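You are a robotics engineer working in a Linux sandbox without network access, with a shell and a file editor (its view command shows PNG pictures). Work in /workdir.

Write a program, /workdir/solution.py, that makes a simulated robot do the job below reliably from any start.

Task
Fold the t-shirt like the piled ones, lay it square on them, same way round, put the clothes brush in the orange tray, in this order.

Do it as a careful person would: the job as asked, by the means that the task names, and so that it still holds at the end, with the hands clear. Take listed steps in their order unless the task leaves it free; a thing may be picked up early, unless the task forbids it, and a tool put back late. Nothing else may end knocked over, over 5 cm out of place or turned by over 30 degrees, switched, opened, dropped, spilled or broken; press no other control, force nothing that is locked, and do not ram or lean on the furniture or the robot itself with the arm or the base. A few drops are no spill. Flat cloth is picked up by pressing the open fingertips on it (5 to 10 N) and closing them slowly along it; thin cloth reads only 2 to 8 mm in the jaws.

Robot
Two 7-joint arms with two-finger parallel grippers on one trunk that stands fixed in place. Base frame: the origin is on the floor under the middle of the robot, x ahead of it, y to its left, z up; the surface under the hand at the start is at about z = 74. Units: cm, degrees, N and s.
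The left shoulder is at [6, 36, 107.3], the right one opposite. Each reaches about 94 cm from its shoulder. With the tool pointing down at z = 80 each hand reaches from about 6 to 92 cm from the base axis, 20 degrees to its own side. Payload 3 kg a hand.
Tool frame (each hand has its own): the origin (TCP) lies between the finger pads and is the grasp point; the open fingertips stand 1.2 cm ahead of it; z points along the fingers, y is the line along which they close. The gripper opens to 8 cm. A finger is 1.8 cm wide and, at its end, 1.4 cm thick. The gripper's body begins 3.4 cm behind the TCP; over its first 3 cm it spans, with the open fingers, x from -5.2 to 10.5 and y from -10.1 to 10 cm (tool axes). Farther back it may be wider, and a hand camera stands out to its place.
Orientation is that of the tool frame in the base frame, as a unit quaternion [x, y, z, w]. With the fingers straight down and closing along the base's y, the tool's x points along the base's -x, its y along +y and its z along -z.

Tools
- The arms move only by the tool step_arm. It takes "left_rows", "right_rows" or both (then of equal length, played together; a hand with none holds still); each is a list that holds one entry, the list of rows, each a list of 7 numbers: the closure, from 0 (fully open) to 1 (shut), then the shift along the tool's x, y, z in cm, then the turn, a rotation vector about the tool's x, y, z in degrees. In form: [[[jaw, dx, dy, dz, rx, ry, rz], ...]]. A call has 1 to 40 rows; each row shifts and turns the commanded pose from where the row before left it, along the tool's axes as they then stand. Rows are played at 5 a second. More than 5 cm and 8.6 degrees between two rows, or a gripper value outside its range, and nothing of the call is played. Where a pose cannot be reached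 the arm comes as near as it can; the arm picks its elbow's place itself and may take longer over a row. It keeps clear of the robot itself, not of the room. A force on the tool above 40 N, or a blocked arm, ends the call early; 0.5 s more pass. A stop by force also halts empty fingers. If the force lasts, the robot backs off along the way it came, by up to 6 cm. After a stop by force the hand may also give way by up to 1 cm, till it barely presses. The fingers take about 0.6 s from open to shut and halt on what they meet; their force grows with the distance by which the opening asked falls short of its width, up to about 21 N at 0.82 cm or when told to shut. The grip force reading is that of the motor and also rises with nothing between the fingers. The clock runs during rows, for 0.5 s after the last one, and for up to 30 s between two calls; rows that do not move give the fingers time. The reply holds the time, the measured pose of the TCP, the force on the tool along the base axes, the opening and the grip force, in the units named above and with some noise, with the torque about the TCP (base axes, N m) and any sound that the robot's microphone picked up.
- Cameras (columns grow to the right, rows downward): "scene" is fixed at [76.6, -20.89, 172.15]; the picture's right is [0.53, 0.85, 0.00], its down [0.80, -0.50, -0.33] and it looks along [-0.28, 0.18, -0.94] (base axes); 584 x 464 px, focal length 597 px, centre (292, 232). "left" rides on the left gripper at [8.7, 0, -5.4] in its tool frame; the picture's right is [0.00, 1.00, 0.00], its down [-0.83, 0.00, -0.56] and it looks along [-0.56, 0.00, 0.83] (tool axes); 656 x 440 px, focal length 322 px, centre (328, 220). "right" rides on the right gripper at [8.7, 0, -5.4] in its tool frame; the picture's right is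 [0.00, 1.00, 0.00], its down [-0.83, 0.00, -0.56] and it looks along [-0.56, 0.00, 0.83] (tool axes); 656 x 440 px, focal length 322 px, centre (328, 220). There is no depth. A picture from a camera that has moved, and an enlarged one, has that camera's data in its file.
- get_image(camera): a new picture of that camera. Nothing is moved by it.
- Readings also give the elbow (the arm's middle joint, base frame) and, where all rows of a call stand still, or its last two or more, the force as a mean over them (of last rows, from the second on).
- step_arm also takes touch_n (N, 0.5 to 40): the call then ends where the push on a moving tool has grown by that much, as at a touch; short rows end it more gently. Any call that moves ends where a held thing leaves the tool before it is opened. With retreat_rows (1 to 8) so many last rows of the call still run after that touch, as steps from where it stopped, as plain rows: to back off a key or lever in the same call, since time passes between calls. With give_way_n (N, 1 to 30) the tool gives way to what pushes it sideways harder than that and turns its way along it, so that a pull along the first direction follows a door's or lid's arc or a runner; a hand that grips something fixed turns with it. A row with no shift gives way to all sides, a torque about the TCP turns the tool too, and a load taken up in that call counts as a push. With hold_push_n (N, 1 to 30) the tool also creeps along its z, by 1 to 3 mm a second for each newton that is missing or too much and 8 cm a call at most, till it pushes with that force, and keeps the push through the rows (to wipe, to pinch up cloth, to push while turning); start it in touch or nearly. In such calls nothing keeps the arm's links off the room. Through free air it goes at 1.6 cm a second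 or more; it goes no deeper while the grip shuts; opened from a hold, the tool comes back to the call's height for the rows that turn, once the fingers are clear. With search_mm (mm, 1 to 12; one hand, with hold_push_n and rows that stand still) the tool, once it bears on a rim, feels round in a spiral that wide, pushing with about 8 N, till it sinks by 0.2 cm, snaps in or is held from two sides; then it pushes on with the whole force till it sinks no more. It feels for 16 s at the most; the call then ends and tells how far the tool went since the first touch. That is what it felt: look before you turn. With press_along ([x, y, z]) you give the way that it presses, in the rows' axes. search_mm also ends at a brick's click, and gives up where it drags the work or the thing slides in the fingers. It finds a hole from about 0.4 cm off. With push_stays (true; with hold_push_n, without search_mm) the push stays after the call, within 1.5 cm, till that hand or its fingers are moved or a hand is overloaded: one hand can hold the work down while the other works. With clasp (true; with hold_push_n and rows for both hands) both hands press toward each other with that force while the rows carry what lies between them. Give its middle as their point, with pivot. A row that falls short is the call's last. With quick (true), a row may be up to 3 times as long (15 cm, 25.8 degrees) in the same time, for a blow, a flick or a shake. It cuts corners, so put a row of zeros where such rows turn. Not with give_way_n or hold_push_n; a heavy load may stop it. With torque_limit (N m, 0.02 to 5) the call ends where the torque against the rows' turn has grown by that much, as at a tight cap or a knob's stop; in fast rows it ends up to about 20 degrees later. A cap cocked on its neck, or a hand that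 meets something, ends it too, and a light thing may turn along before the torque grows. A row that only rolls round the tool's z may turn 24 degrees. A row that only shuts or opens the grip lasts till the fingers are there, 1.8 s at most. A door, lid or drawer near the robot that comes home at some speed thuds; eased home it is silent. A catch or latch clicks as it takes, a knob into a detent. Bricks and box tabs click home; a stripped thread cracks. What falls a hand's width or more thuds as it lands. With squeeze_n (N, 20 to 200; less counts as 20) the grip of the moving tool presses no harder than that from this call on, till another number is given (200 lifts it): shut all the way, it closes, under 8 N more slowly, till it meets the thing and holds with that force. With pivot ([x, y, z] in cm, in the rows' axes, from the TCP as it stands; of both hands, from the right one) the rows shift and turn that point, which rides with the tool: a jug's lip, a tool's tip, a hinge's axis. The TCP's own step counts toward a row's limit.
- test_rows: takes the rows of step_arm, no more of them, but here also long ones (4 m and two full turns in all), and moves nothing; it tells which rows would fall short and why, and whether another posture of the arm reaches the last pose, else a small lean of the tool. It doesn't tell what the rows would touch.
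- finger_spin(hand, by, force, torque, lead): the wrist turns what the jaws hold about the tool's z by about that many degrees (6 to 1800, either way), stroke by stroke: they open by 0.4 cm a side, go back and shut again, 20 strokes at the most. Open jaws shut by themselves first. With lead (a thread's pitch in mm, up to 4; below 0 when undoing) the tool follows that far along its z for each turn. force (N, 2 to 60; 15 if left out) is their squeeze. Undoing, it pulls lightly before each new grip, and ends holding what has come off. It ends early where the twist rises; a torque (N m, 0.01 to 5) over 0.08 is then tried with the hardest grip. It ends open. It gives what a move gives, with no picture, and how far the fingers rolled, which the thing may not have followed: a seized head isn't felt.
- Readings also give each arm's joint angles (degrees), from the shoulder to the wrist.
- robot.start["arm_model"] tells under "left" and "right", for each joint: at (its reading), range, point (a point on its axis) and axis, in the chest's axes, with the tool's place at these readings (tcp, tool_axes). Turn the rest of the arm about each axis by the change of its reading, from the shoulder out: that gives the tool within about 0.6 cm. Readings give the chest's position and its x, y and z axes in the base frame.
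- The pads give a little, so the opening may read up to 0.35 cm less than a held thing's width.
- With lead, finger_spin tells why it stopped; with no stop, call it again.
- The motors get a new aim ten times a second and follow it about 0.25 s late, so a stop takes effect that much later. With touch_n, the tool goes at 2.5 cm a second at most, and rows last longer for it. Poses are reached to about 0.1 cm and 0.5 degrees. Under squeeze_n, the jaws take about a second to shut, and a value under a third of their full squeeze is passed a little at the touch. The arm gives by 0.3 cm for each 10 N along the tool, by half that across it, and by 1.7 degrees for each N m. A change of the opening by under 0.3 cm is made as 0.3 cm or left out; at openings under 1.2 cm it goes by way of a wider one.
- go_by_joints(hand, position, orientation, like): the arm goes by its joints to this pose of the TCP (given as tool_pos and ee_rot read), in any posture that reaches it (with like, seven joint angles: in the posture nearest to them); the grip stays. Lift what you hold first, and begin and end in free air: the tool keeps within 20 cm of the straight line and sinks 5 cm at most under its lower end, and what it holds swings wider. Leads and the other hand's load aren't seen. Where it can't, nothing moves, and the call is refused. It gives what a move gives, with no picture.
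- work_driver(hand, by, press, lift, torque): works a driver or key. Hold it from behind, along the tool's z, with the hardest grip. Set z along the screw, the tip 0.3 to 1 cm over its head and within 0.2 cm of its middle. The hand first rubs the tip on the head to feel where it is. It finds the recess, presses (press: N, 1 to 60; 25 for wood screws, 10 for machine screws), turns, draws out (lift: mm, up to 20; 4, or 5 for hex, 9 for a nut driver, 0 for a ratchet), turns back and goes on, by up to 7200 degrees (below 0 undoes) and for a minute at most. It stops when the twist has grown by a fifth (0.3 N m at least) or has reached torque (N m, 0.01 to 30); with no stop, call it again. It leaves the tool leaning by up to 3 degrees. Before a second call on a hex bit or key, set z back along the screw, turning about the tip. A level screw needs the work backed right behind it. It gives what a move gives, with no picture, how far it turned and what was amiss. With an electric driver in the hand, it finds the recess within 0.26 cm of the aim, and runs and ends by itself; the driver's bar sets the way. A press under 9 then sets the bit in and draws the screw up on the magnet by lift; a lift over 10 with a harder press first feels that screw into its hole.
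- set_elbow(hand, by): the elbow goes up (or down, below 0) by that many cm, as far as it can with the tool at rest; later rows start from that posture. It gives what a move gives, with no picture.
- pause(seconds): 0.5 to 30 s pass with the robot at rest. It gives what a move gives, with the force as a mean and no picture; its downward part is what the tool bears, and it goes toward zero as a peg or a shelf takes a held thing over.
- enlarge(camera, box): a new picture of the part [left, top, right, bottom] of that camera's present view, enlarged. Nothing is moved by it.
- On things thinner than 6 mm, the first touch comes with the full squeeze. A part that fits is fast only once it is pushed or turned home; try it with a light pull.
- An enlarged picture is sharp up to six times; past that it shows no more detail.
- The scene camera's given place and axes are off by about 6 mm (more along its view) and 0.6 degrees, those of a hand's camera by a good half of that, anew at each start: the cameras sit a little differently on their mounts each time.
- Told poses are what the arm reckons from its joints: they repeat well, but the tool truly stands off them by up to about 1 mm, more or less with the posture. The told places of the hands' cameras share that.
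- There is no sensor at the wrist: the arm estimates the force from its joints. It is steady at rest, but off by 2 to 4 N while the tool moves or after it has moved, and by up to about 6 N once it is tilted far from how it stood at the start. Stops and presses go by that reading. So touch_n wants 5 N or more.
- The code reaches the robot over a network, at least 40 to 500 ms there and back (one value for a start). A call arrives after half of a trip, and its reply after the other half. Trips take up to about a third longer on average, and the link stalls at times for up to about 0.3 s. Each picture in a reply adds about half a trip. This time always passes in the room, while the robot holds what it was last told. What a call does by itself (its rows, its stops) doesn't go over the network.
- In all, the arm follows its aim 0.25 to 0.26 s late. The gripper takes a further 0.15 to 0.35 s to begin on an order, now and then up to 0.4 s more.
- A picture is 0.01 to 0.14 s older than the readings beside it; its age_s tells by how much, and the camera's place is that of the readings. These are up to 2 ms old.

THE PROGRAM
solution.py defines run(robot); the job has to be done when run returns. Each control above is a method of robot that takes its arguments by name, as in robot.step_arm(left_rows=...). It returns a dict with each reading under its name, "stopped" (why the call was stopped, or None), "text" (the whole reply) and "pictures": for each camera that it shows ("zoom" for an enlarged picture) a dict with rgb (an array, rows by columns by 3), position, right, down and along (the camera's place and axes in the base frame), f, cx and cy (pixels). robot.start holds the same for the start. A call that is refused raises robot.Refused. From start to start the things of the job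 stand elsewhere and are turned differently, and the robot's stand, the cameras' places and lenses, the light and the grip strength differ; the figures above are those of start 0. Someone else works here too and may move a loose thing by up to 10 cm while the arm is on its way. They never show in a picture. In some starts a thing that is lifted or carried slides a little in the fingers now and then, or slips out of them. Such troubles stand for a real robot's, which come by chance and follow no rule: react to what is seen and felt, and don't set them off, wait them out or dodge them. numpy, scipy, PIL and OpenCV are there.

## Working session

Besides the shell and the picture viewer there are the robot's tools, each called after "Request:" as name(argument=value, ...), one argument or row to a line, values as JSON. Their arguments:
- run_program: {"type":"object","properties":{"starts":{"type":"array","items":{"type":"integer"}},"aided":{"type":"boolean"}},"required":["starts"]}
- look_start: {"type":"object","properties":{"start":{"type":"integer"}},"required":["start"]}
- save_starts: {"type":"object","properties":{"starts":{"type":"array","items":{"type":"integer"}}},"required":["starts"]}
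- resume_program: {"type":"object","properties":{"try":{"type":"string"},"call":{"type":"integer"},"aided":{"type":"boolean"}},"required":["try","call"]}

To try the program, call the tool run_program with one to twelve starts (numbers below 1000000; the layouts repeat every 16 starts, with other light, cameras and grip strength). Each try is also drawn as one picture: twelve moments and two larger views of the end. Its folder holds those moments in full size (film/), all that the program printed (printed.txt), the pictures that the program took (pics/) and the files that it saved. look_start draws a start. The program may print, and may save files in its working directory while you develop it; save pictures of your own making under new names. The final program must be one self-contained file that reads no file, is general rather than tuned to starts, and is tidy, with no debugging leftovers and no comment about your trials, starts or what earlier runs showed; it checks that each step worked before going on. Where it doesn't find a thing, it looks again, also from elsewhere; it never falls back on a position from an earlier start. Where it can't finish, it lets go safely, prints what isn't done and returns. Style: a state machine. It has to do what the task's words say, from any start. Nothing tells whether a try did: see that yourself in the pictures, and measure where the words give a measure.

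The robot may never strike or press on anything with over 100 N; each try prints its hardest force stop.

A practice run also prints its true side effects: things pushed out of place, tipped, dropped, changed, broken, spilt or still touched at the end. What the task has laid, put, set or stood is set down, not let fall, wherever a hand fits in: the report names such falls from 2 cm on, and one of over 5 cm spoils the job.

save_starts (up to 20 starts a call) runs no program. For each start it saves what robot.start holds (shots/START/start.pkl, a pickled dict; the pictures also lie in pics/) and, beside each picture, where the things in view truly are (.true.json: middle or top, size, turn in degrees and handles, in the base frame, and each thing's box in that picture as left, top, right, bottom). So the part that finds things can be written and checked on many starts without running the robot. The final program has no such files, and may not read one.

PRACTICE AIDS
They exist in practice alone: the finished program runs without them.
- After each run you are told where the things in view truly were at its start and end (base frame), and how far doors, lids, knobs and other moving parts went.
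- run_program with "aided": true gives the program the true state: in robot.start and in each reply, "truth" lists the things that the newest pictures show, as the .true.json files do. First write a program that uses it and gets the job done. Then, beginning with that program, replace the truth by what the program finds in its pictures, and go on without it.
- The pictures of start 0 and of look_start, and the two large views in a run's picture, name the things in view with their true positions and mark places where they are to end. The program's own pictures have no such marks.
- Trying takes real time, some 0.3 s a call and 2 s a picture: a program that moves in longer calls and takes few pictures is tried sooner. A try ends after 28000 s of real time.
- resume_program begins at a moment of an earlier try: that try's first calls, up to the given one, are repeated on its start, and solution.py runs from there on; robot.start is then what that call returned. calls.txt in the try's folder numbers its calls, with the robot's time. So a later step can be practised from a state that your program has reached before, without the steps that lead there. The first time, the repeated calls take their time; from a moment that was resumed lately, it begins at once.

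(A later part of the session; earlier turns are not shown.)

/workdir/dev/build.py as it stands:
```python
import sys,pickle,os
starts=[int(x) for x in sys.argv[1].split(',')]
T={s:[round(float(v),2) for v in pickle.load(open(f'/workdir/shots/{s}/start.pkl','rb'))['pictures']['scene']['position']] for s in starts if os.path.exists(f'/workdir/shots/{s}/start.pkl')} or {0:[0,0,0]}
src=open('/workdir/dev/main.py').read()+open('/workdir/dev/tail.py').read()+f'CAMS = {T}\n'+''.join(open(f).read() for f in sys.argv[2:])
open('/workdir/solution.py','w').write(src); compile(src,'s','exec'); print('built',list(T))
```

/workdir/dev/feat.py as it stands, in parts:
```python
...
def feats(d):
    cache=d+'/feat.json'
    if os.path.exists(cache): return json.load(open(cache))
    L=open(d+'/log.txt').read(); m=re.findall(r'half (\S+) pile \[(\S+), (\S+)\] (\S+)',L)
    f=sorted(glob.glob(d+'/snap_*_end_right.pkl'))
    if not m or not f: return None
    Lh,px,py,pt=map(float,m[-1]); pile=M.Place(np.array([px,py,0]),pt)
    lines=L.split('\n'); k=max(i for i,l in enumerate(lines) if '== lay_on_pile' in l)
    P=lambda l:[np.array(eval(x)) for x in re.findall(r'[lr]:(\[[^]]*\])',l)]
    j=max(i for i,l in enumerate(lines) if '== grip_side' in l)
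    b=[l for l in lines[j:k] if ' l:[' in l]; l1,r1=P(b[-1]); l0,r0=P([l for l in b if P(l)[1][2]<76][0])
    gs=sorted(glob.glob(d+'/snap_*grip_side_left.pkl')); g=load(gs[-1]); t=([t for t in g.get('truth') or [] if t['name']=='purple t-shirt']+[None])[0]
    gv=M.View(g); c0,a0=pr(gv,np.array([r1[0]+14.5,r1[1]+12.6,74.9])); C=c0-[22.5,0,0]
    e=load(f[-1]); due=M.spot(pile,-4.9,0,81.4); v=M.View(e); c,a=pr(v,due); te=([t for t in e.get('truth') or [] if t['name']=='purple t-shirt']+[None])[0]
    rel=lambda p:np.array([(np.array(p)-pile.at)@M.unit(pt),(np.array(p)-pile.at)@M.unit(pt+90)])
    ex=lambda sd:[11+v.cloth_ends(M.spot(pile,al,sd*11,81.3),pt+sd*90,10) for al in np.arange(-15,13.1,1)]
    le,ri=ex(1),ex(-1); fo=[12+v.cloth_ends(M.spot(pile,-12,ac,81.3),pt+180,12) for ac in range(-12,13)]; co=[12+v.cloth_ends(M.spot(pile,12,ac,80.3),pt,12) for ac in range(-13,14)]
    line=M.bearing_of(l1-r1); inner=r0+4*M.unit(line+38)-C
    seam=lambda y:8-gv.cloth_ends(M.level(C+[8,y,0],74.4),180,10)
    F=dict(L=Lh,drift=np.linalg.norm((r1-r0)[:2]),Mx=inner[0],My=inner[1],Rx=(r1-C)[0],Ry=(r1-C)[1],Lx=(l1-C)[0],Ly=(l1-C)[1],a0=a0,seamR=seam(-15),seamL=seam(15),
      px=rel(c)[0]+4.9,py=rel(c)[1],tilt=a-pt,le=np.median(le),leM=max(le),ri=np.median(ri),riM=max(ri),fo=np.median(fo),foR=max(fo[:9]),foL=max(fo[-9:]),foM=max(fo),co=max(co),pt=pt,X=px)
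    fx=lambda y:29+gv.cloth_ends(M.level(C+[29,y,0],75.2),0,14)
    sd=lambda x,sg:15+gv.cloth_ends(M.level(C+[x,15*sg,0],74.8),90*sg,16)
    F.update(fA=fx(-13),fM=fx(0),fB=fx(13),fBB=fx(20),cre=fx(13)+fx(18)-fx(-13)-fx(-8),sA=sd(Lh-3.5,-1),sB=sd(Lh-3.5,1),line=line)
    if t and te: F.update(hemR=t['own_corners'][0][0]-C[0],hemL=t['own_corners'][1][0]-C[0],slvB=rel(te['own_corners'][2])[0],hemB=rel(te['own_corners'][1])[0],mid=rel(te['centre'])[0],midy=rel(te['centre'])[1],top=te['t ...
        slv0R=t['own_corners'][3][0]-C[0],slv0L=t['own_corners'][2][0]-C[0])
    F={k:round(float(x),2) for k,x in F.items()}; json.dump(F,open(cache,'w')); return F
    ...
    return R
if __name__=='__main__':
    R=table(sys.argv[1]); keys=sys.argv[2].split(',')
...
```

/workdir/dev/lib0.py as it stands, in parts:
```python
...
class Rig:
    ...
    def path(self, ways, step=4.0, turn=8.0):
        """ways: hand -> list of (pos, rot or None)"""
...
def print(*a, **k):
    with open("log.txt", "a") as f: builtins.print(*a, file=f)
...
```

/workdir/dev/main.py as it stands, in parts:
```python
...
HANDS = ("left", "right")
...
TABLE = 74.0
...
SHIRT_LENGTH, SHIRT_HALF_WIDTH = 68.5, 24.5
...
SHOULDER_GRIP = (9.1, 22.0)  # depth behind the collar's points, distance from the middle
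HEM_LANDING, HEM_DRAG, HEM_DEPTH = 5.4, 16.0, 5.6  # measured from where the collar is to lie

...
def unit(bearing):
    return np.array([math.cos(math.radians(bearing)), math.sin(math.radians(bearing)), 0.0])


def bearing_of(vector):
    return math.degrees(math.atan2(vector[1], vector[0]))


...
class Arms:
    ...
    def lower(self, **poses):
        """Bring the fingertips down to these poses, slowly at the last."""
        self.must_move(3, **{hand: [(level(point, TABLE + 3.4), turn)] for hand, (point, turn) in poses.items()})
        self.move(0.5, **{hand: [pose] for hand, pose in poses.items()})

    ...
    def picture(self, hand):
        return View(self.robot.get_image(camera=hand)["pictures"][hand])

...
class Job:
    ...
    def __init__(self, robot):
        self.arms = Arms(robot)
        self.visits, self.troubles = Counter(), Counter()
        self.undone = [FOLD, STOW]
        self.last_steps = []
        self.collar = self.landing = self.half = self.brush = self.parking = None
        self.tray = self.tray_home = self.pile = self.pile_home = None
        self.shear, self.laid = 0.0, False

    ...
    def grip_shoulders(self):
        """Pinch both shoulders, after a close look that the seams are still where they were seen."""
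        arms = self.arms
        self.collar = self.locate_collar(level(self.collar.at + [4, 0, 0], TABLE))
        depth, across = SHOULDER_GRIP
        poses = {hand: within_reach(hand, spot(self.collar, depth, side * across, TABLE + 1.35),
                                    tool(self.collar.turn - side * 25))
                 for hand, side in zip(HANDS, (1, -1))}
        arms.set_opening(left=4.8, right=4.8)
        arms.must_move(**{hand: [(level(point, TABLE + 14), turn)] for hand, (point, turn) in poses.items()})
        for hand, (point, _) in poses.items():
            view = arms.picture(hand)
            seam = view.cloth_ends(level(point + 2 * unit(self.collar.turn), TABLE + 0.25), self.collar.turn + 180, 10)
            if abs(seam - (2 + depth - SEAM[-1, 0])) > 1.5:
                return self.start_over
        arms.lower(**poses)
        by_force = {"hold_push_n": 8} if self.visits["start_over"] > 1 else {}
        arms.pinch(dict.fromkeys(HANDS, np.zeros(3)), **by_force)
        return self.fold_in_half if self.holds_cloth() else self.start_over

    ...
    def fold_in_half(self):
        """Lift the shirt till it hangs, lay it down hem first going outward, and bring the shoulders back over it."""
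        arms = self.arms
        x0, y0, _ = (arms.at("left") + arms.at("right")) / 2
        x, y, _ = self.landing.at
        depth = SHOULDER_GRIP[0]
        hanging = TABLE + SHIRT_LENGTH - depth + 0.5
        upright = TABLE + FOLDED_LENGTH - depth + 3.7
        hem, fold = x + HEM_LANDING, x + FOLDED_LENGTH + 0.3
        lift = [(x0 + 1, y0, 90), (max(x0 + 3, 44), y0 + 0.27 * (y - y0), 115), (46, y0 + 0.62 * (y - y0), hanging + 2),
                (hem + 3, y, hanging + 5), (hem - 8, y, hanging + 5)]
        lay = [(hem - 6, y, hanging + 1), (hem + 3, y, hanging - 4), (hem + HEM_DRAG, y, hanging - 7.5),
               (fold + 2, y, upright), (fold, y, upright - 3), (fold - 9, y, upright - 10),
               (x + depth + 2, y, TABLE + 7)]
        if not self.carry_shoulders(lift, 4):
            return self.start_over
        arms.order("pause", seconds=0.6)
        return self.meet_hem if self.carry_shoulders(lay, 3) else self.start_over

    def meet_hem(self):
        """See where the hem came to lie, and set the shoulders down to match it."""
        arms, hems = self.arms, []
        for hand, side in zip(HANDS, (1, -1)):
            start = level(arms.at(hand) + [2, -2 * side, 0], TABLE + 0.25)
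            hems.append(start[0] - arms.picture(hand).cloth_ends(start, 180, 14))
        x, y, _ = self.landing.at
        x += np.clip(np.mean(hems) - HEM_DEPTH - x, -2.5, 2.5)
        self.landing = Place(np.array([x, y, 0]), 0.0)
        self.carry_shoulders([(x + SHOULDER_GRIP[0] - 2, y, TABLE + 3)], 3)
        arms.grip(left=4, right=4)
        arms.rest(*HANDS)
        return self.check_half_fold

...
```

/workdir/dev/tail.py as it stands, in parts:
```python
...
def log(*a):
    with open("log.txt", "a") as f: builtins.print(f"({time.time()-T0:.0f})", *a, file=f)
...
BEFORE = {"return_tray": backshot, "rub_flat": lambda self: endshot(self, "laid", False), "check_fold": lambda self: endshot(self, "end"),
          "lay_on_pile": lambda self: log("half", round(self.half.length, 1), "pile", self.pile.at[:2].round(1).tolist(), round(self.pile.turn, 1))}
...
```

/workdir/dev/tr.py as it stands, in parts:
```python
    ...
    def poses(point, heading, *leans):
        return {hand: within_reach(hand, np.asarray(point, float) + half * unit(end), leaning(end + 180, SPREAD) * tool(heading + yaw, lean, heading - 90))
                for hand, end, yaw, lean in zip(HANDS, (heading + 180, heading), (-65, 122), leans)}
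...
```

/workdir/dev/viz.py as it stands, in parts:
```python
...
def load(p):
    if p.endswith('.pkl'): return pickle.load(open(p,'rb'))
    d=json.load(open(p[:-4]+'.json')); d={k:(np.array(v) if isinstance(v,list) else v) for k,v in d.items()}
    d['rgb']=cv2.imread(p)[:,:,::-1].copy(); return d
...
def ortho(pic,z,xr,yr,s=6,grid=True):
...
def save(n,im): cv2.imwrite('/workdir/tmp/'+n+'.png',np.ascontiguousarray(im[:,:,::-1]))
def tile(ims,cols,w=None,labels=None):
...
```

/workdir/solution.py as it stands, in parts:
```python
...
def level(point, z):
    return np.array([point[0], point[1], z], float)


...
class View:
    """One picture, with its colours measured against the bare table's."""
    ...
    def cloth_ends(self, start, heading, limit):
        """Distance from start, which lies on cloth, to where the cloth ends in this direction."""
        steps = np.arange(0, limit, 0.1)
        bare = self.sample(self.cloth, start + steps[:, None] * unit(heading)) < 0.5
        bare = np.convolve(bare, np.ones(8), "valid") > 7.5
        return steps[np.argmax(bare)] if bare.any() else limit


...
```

View /workdir/tmp/a.png

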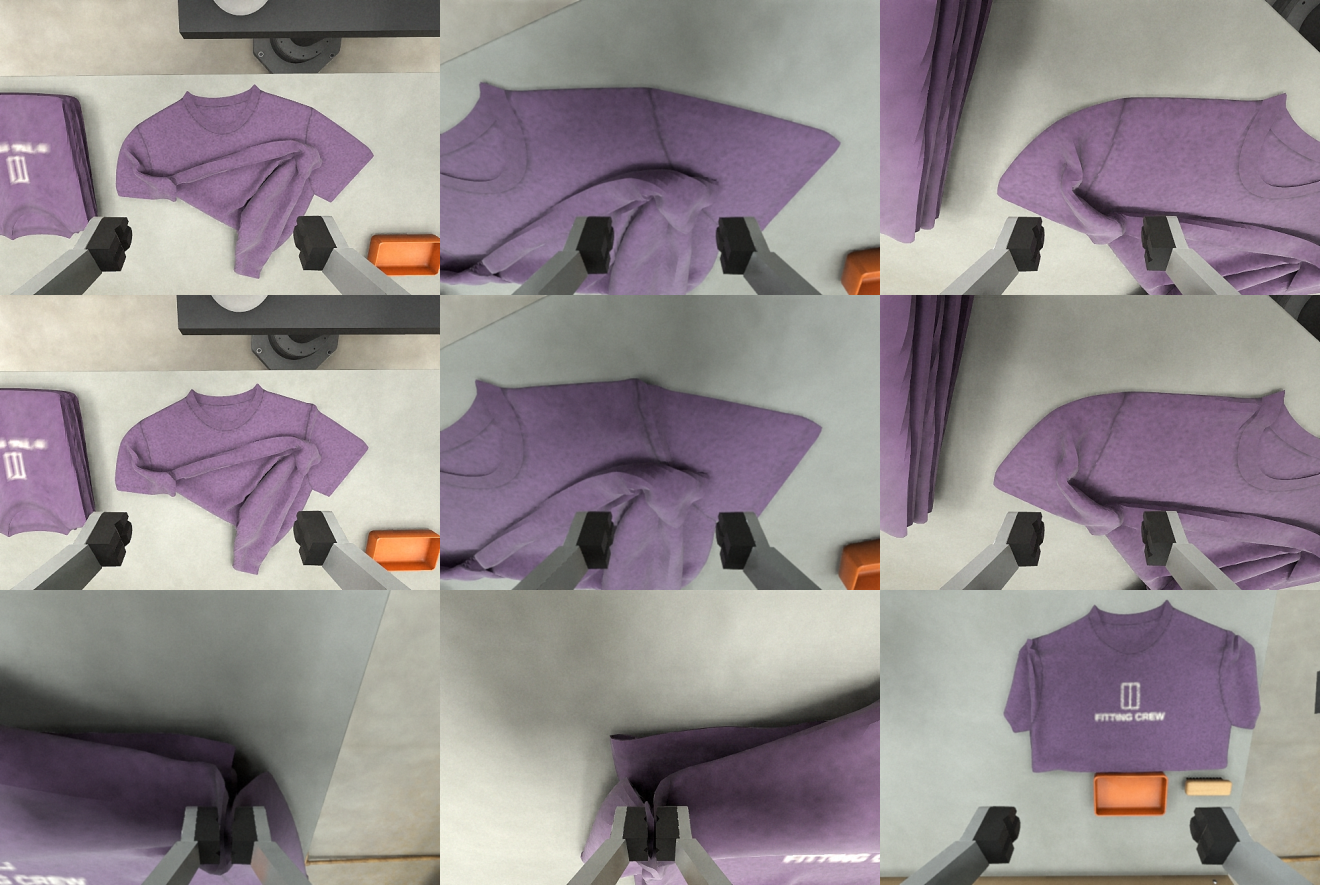

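```bash
cd /workdir/dev; cat > /tmp/h.py <<'E'
import sys; sys.path.insert(0,'/workdir/dev')
from feat import *
P=lambda l:[np.array(eval(x)) for x in re.findall(r'[lr]:(\[[^]]*\])',l)]
out=[]
for f in sorted(glob.glob('/workdir/runs/*/feat.json')):
    F=json.load(open(f)); n=f.split('/')[3]; d=os.path.dirname(f)
    if int(n[:3])<64 or 'hemR' not in F: continue
    L=open(d+'/log.txt').read().split('\n'); k=[i for i,l in enumerate(L) if '== meet_hem' in l][-1]
    a=P([l for l in L[:k] if ' l:[' in l][-1]); b=P([l for l in L[k:] if ' l:[' in l][0]); hems=[]
    for h,p,side in zip(M.HANDS,a,(1,-1)):
        v=M.View(load(sorted(glob.glob(d+f'/snap_*meet_hem_{h}.pkl'))[-1])); st=M.level(p+[2,-2*side,0],74.25); hems.append(st[0]-v.cloth_ends(st,180,14))
    x=(a[0][0]+a[1][0])/2-11.1
    out.append((n,hems[0]-5.6-x,hems[1]-5.6-x,F['hemL'],F['hemR'],F['L'],F['hemB'],'start_over' in '\n'.join(L)))
A=np.array([o[1:7] for o in out]); m=A[:,:2].mean(1)
print(len(A),'miss',m.mean().round(2),m.std().round(2),np.percentile(m,[0,5,25,50,75,95,100]).round(1))
print('diff meas vs true',np.corrcoef(A[:,0]-A[:,1],A[:,2]-A[:,3])[0,1].round(2),(A[:,0]-A[:,1]).std().round(2),(A[:,2]-A[:,3]).std().round(2))
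for o in out:
    if abs(o[1]+o[2])/2>2 or o[6]<0 or o[7] or o[4]>8: print(o[0],np.round(o[1:7],1),o[7])
E
python3 /tmp/h.py; for d in ../runs/08[3-8]*; do if grep -q "own_corners" $d/solution.py 2>/dev/null; then echo $d; grep -E "^STRETCH|STRETCH =" $d/solution.py | tail -1 | cut -c1-80; grep -E "^\([0-9]+\)  +\[\[" $d/log.txt | head -5 | cut -c1-60; fi; done
```

```text
89 miss 0.37 1.4 [-2.9 -1.9 -0.4  0.4  1.4  2.4  4.3]
diff meas vs true 0.62 0.88 1.39
066_start7 [-2.5 -3.1  4.5  5.7 35.7 10.3] False
068_start1 [-1.5 -1.3  6.7  7.1 37.  -5.2] True
068_start14 [ 3.2  2.3  8.3  6.8 36.8  5. ] False
068_start7 [ 2.6  2.5  7.3  6.3 36.7 10.1] False
068_start8 [-2.2 -0.9  4.6  9.2 36.8  6.2] False
069_start0 [-3.2 -2.5  2.4  4.  35.8 13.1] False
069_start3 [-2.4 -2.8  5.4  5.2 36.2  1.2] False
070_start14 [ 1.8  2.6  5.5  7.  36.5  8.3] False
070_start3 [-1.5 -2.6  7.4  4.8 36.2  4.2] False
072_start2 [-2.1 -2.6  6.7  7.2 36.1  9.9] False
072_start3 [ 2.9  1.6  6.3  4.9 36.6  8.7] False
072_start8 [ 2.3  2.6  7.7  6.1 36.7  2.1] False
082_start219 [ 1.3  1.1  5.7  5.4 36.4 -8.4] False
082_start223 [ 2.4  2.4  5.8  5.4 36.4 10.3] False
091_start232 [ 2.   2.9  6.5  5.8 37.   8.2] False
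091_start233 [ 2.3  2.4  6.   7.  36.2  5.1] False
091_start236 [  4.2   4.5   9.5   9.   38.1 -12.6] True
../runs/083_start219
STRETCH, SPREAD, SKEW = 1.0, 4.0, 1.5  # the held line: pull at each end, lean o
../runs/084_start219
STRETCH, SPREAD, SKEW = 1.0, 4.0, 1.5  # the held line: pull at each end, lean o
(71)      [[59.4, -7.8, 122.3], [59.0, -4.0, 93.6], [53.0, 0
(116)      [[40.4, -35.2, 89.4], [40.7, -32.6, 80.2], [54.4,
(134)      [[40.8, -34.2, 89.4], [40.8, -32.5, 80.0], [54.4,
(157)      [[40.2, -38.6, 81.2], [41.0, -32.4, 80.4], [54.5,
(201)      [[40.1, -37.8, 81.1], [40.9, -32.4, 80.1], [54.4,
../runs/085_start219
STRETCH = 0.3
(77)      [[59.8, -7.6, 122.4], [59.4, -4.0, 93.9], [52.6, 0
(121)      [[62.9, -33.9, 111.7], [58.0, -34.8, 84.3], [52.9
(135)      [[63.0, -33.7, 111.7], [58.0, -33.1, 84.4], [52.9
(158)      [[62.3, -47.1, 94.7], [57.8, -34.3, 80.0], [52.9,
(204)      [[60.4, -36.9, 80.0], [57.7, -34.3, 80.0], [52.9,
../runs/086_start219
(80)      [[59.3, -7.6, 122.4], [59.1, -4.1, 93.8], [52.5, 0
(125)      [[59.9, -34.8, 101.5], [54.6, -37.1, 80.9], [52.8
(140)      [[39.9, -28.8, 91.3], [44.6, -33.4, 80.0], [52.4,
(160)      [[38.2, -35.9, 81.1], [44.7, -33.3, 80.0], [52.4,
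(199)      [[37.5, -34.8, 80.0], [44.6, -33.3, 80.0], [52.4,
```

```bash
cd /workdir/dev; cat > /tmp/h.py <<'E'
import sys; sys.path.insert(0,'/workdir/dev')
from feat import *
P=lambda l:[np.array(eval(x)) for x in re.findall(r'[lr]:(\[[^]]*\])',l)]
def grip(d):
    lines=open(d+'/log.txt').read().split('\n'); j=max(i for i,l in enumerate(lines) if '== grip_side' in l)
    b=[l for l in lines[j:] if ' l:[' in l]; k=[i for i,l in enumerate(b) if float(re.findall(r'w=(\S+)',l)[1])<2][0]
    w=[float(re.findall(r'w=(\S+)',l)[1]) for l in b[k:k+2]]; Fz=[float(re.findall(r'F=(\S+)',l)[1]) for l in b[k-1:k+1]]
    return P(b[k-1])[1],P(b[k])[1],w,Fz
if __name__=='__main__':
  rows=[];names=[]
  for f in sorted(glob.glob('/workdir/runs/*/feat.json')):
    F=json.load(open(f)); n=f.split('/')[3]; d=os.path.dirname(f)
    if int(n[:3])<66 or 'hemR' not in F: continue
    r0,r1,w,Fz=grip(d); F.update(w0=w[0],w1=w[1],F0=Fz[0],F1=Fz[1],z=r1[2]); rows.append(F); names.append(n)
    if F['hemB']<0: print(n,w,Fz)
  w=np.array([min(F['w1'],.8) for F in rows]); print(len(w),np.histogram(w,np.arange(.3,.86,.05))[0])
  for k in 'drift Mx My Rx Ry seamR hemR L F0 F1 z a0 line'.split(): print(k,round(np.corrcoef(w,[F[k] for F in rows])[0,1],2),end='; ')
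  ims=[]
  for s in (9,10,5,6,0,1,2,3,4,7,8,11):
    d=f'/workdir/runs/090_start{s}'; r0,r1,w,Fz=grip(d)
    g=load(sorted(glob.glob(d+'/snap_*grip_side_left.pkl'))[-1]); S=15
    im=ortho(g,74.5,(r1[0]-11,r1[0]+7),(r1[1]-10,r1[1]+12),S,grid=False); im=np.clip(im*(130/np.median(im[:100,:,2])),0,255).astype(np.uint8)
    px=lambda p:(int((r1[1]+12-p[1])*S),int((r1[0]+7-p[0])*S)); u=M.unit(37)
    cv2.line(im,px(r0-4*u),px(r0+4*u),(0,255,0),1); cv2.circle(im,px(r1),3,(255,255,0),-1)
    cv2.putText(im,f'{s} w={w[0]} F={Fz}',(4,14),0,.5,(255,255,0),1); ims.append(im)
  save('a',tile(ims,4))
E
python3 /tmp/h.py; cp /tmp/h.py gripw.py
```

```text
068_start1 [0.37, 0.37] [5.6, 10.9]
082_start219 [0.51, 0.5] [7.1, 7.7]
091_start236 [0.53, 0.49] [4.7, 6.6]
89 [ 0  7 24 26  9  3  5 11  4  0  0]
drift -0.19; Mx 0.24; My -0.06; Rx 0.12; Ry -0.19; seamR 0.09; hemR -0.09; L -0.16; F0 0.12; F1 -0.12; z 0.06; a0 0.02; line -0.06; 
```

View /workdir/tmp/a.png

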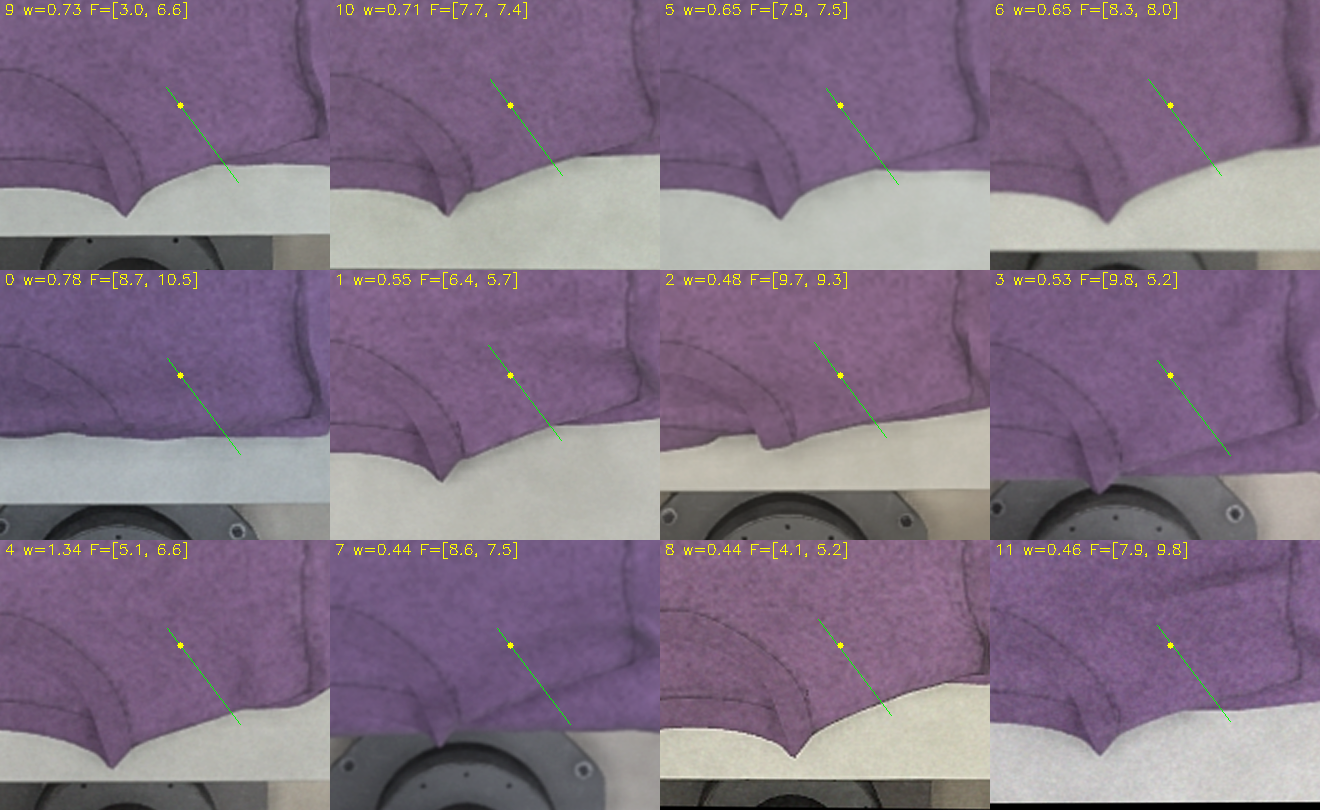

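```bash
cd /workdir/dev; cat > /tmp/h.py <<'E'
import sys; sys.path.insert(0,'/workdir/dev')
from feat import *
P=lambda l:[np.array(eval(x)) for x in re.findall(r'[lr]:(\[[^]]*\])',l)]
T=lambda g:([t for t in g.get('truth') or [] if t['name']=='purple t-shirt']+[None])[0]
out=[];N=[]
for f in sorted(glob.glob('/workdir/runs/*/feat.json')):
    F=json.load(open(f)); n=f.split('/')[3]; d=os.path.dirname(f)
    if int(n[:3])<64 or 'hemR' not in F: continue
    L=open(d+'/log.txt').read().split('\n'); k=[i for i,l in enumerate(L) if '== meet_hem' in l][-1]
    a=P([l for l in L[:k] if ' l:[' in l][-1]); b=P([l for l in L[k:] if ' l:[' in l][0]); hems=[]
    for h,p,side in zip(M.HANDS,a,(1,-1)):
        g=load(sorted(glob.glob(d+f'/snap_*meet_hem_{h}.pkl'))[-1]); v=M.View(g); st=M.level(p+[2,-2*side,0],74.25); hems.append(st[0]-v.cloth_ends(st,180,14))
    t0=T(g); g1=load(sorted(glob.glob(d+'/snap_*grip_side_left.pkl'))[-1]); t1=T(g1)
    if not t0 or not t1: continue
    x=(a[0][0]+a[1][0])/2-11.1; x1=(b[0][0]+b[1][0])/2-7.1
    h0=np.mean([t0['own_corners'][i][0] for i in (0,1)]); h1=np.mean([t1['own_corners'][i][0] for i in (0,1)])
    C=h1-(F['hemR']+F['hemL'])/2
    out.append((np.mean(hems)-5.6-x,h0-np.mean(hems),h1-h0,C-x1,(F['hemR']+F['hemL'])/2,F['L'],F['hemR'])); N.append(n)
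A=np.array(out); print('miss, true-meas, hem shift, collar-plan, depth, L'); print(A.mean(0).round(2),A.std(0).round(2)); print(np.corrcoef(A.T).round(2)[0])
for n,o in zip(N,A):
    if o[4]>7.3 or o[4]<4.6 or o[5]>36.95: print(n,o.round(1))
print(np.polyfit(A[:,0],A[:,3],1),np.polyfit(A[:,0],A[:,4],1),np.polyfit(A[:,5],A[:,4],1),np.corrcoef(A[:,5],A[:,4])[0,1])
E
python3 /tmp/h.py
```

```text
miss, true-meas, hem shift, collar-plan, depth, L
[ 0.37  0.76 -0.4   0.09  6.01 36.34  6.  ] [1.4  0.5  0.3  0.37 0.8  0.45 0.96]
[ 1.   -0.14  0.57 -0.21  0.38  0.46  0.15]
066_start11 [ 0.5  0.8 -0.1 -0.5  7.6 36.7  7.8]
066_start13 [ 1.   0.1 -0.6 -0.3  6.4 37.   6.2]
066_start2 [-1.   1.6 -0.8 -0.1  7.5 35.8  7.4]
068_start1 [-1.4  0.4 -0.3 -0.3  6.9 37.   7.1]
068_start12 [ 0.6  0.5 -0.4  0.2  6.5 37.4  6.6]
068_start14 [ 2.8  1.3 -0.1  0.   7.6 36.8  6.8]
068_start3 [ 1.5  0.7 -0.2  0.5  6.6 37.2  7. ]
069_start0 [-2.9 -0.5 -0.6  0.9  3.2 35.8  4. ]
070_start8 [ 0.4 -1.  -0.3 -0.3  4.3 36.   6.7]
082_start224 [ 0.5  1.9 -0.1 -0.3  7.7 36.7  7.5]
082_start231 [ 1.1  0.4 -0.1  0.2  5.6 37.   5.9]
091_start232 [ 2.5  0.2  0.  -0.2  6.1 37.   5.8]
091_start236 [ 4.3  0.6  0.  -1.2  9.2 38.1  9. ]
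[-0.05515814  0.10821251] [0.21575117 5.9334351 ] [  0.80320313 -23.17256853] 0.4491464197801058
```

```bash
cd /workdir/dev; cat >> /tmp/h.py <<'E'
S=[]
for n in N:
    d='/workdir/runs/'+n; L=open(d+'/log.txt').read().split('\n'); k=[i for i,l in enumerate(L) if '== fold_in_half' in l][-1]
    l,r=P([l for l in L[:k] if ' l:[' in l][-1]); turn=M.bearing_of(l-r)-90; e=[]
    for h,p in zip(M.HANDS,(l,r)):
        v=M.View(load(sorted(glob.glob(d+f'/snap_*grip_shoulders_{h}.pkl'))[-1])); e.append(v.cloth_ends(M.level(p+2*M.unit(turn),74.25),turn+180,10)-3.25)
    S.append(e)
S=np.array(S); print('seam',S.mean(0).round(2),S.std(0).round(2),[round(np.corrcoef(S.mean(1),A[:,k])[0,1],2) for k in (0,3,4,5)])
for n in ('091_start236','068_start1','082_start219'): print(n,S[N.index(n)].round(1))
E
python3 /tmp/h.py | tail -4
```

```text
seam [0.44 0.2 ] [0.43 0.27] [np.float64(0.13), np.float64(-0.77), np.float64(0.33), np.float64(0.24)]
091_start236 [1.2 0.2]
068_start1 [ 0.6 -0. ]
082_start219 [ 0.9 -0.1]
```

```bash
cd /workdir/dev; cat >> /tmp/h.py <<'E'
Fs=[json.load(open('/workdir/runs/'+n+'/feat.json')) for n in N]
D=S[:,0]-S[:,1]; print('diff',D.mean().round(2),D.std().round(2))
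for nm,y in (('seamL-R',[F['seamL']-F['seamR'] for F in Fs]),('a0',[F['a0'] for F in Fs]),('hemL-R',[F['hemL']-F['hemR'] for F in Fs]),('fB-fA',[F['fB']-F['fA'] for F in Fs]),('line',[F['line'] for F in Fs]),('tilt',[F['tilt'] for F in Fs]),('foR-foL',[F['foR']-F['foL'] for F in Fs])):
    print(nm,np.mean(y).round(2),np.std(y).round(2),'r',np.corrcoef(D,y)[0,1].round(2),'slope',np.polyfit(D,y,1).round(2))
print(np.polyfit(S.mean(1),A[:,3],1), np.linalg.lstsq(np.c_[S,np.ones(len(S))],A[:,3],rcond=None)[0])
E
python3 /tmp/h.py | tail -9
```

```text
diff 0.24 0.62
seamL-R -0.09 0.82 r -0.5 slope [-0.65  0.06]
a0 -0.26 0.89 r 0.27 slope [ 0.39 -0.35]
hemL-R 0.03 1.39 r -0.24 slope [-0.54  0.15]
fB-fA -0.07 0.52 r -0.41 slope [-0.34  0.01]
line -0.93 0.78 r 0.04 slope [ 0.05 -0.94]
tilt 0.13 2.76 r 0.29 slope [ 1.28 -0.18]
foR-foL 0.45 0.77 r -0.34 slope [-0.41  0.55]
[-1.54853429  0.58646637] [-0.79946587 -0.50477065  0.54292298]
```

```bash
cd /workdir/dev; python3 - <<'E'
s=open('main.py').read()
old=s[s.index("        for hand, (point, _) in poses.items():\n            view = arms.picture(hand)"):s.index("        arms.lower(**poses)\n        by_force")]
new='''        inward = unit(self.collar.turn)
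        for hand in HANDS:
            point, turn = poses[hand]
            seam = arms.picture(hand).cloth_ends(level(point + 2 * inward, TABLE + 0.25), self.collar.turn + 180, 10)
            too_deep = seam - 2 - SHOULDER_BITE
            if abs(too_deep) > 1.5:
                return self.start_over
            poses[hand] = (point - 0.7 * too_deep * inward, turn)
'''
s=s.replace(old,new)
s=s.replace('''"""Pinch both shoulders, after a close look that the seams are still where they were seen."""''','''"""Pinch both shoulders, after a close look at where their seams lie now."""''')
s=s.replace("HEM_LANDING, HEM_DRAG,","SHOULDER_BITE = 1.55  # from that grip to the edge of the cloth\nHEM_LANDING, HEM_DRAG,",1)
s=s.replace("hanging = TABLE + SHIRT_LENGTH - depth + 0.5","hanging = TABLE + SHIRT_LENGTH - depth + 0.5 - self.hangs_short")
s=s.replace("self.shear, self.laid = 0.0, False","self.hangs_short, self.shear, self.laid = 0.0, 0.0, False")
s=s.replace('''        """See where the hem came to lie, and set the shoulders down to match it."""''','''        """Set the shoulders down to match the hem. If that has come to lie too far out, lay the shirt anew, lower."""''')
s=s.replace('''        x += np.clip(np.mean(hems) - HEM_DEPTH - x, -2.5, 2.5)
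''','''        miss = np.mean(hems) - HEM_DEPTH - x
        if miss > 3 and self.visits["meet_hem"] < 3:
            self.hangs_short += min(miss, 4) / 3
            return self.fold_in_half
        x += np.clip(miss, -2.5, 2.5)
''')
open('main.py','w').write(s)
E
diff main.py main_v15.py | grep '^<'; awk 'length>120' main.py
cat > v.py <<'E'
STOP_AT = 'return_pile'
STRETCH = 0.5
def variant(k):
    if k < 4:
        def deep(self):
            global SHOULDER_GRIP, SHOULDER_BITE
            SHOULDER_GRIP, SHOULDER_BITE = (10.5, 22.0), 2.95
        def back(self):
            global SHOULDER_GRIP, SHOULDER_BITE
            SHOULDER_GRIP, SHOULDER_BITE = (9.1, 22.0), 1.55; log("hangs_short", self.hangs_short)
        BEFORE["grip_shoulders"], BEFORE["fold_in_half"] = deep, back
E
python3 build.py 0,1,2,3,4,5,6,7,8,9,10,11,12,13,14,15 v.py
```

```text
< SHOULDER_BITE = 1.55  # from that grip to the edge of the cloth
<         self.hangs_short, self.shear, self.laid = 0.0, 0.0, False
<         """Pinch both shoulders, after a close look at where their seams lie now."""
<         inward = unit(self.collar.turn)
<         for hand in HANDS:
<             point, turn = poses[hand]
<             seam = arms.picture(hand).cloth_ends(level(point + 2 * inward, TABLE + 0.25), self.collar.turn + 180, 10)
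<             too_deep = seam - 2 - SHOULDER_BITE
<             if abs(too_deep) > 1.5:
<             poses[hand] = (point - 0.7 * too_deep * inward, turn)
<         hanging = TABLE + SHIRT_LENGTH - depth + 0.5 - self.hangs_short
<         """Set the shoulders down to match the hem. If that has come to lie too far out, lay the shirt anew, lower."""
<         miss = np.mean(hems) - HEM_DEPTH - x
<         if miss > 3 and self.visits["meet_hem"] < 3:
<             self.hangs_short += min(miss, 4) / 3
<             return self.fold_in_half
<         x += np.clip(miss, -2.5, 2.5)
built [0, 1, 2, 3, 4, 5, 6, 7, 8, 9, 10, 11, 12, 13, 14, 15]
```

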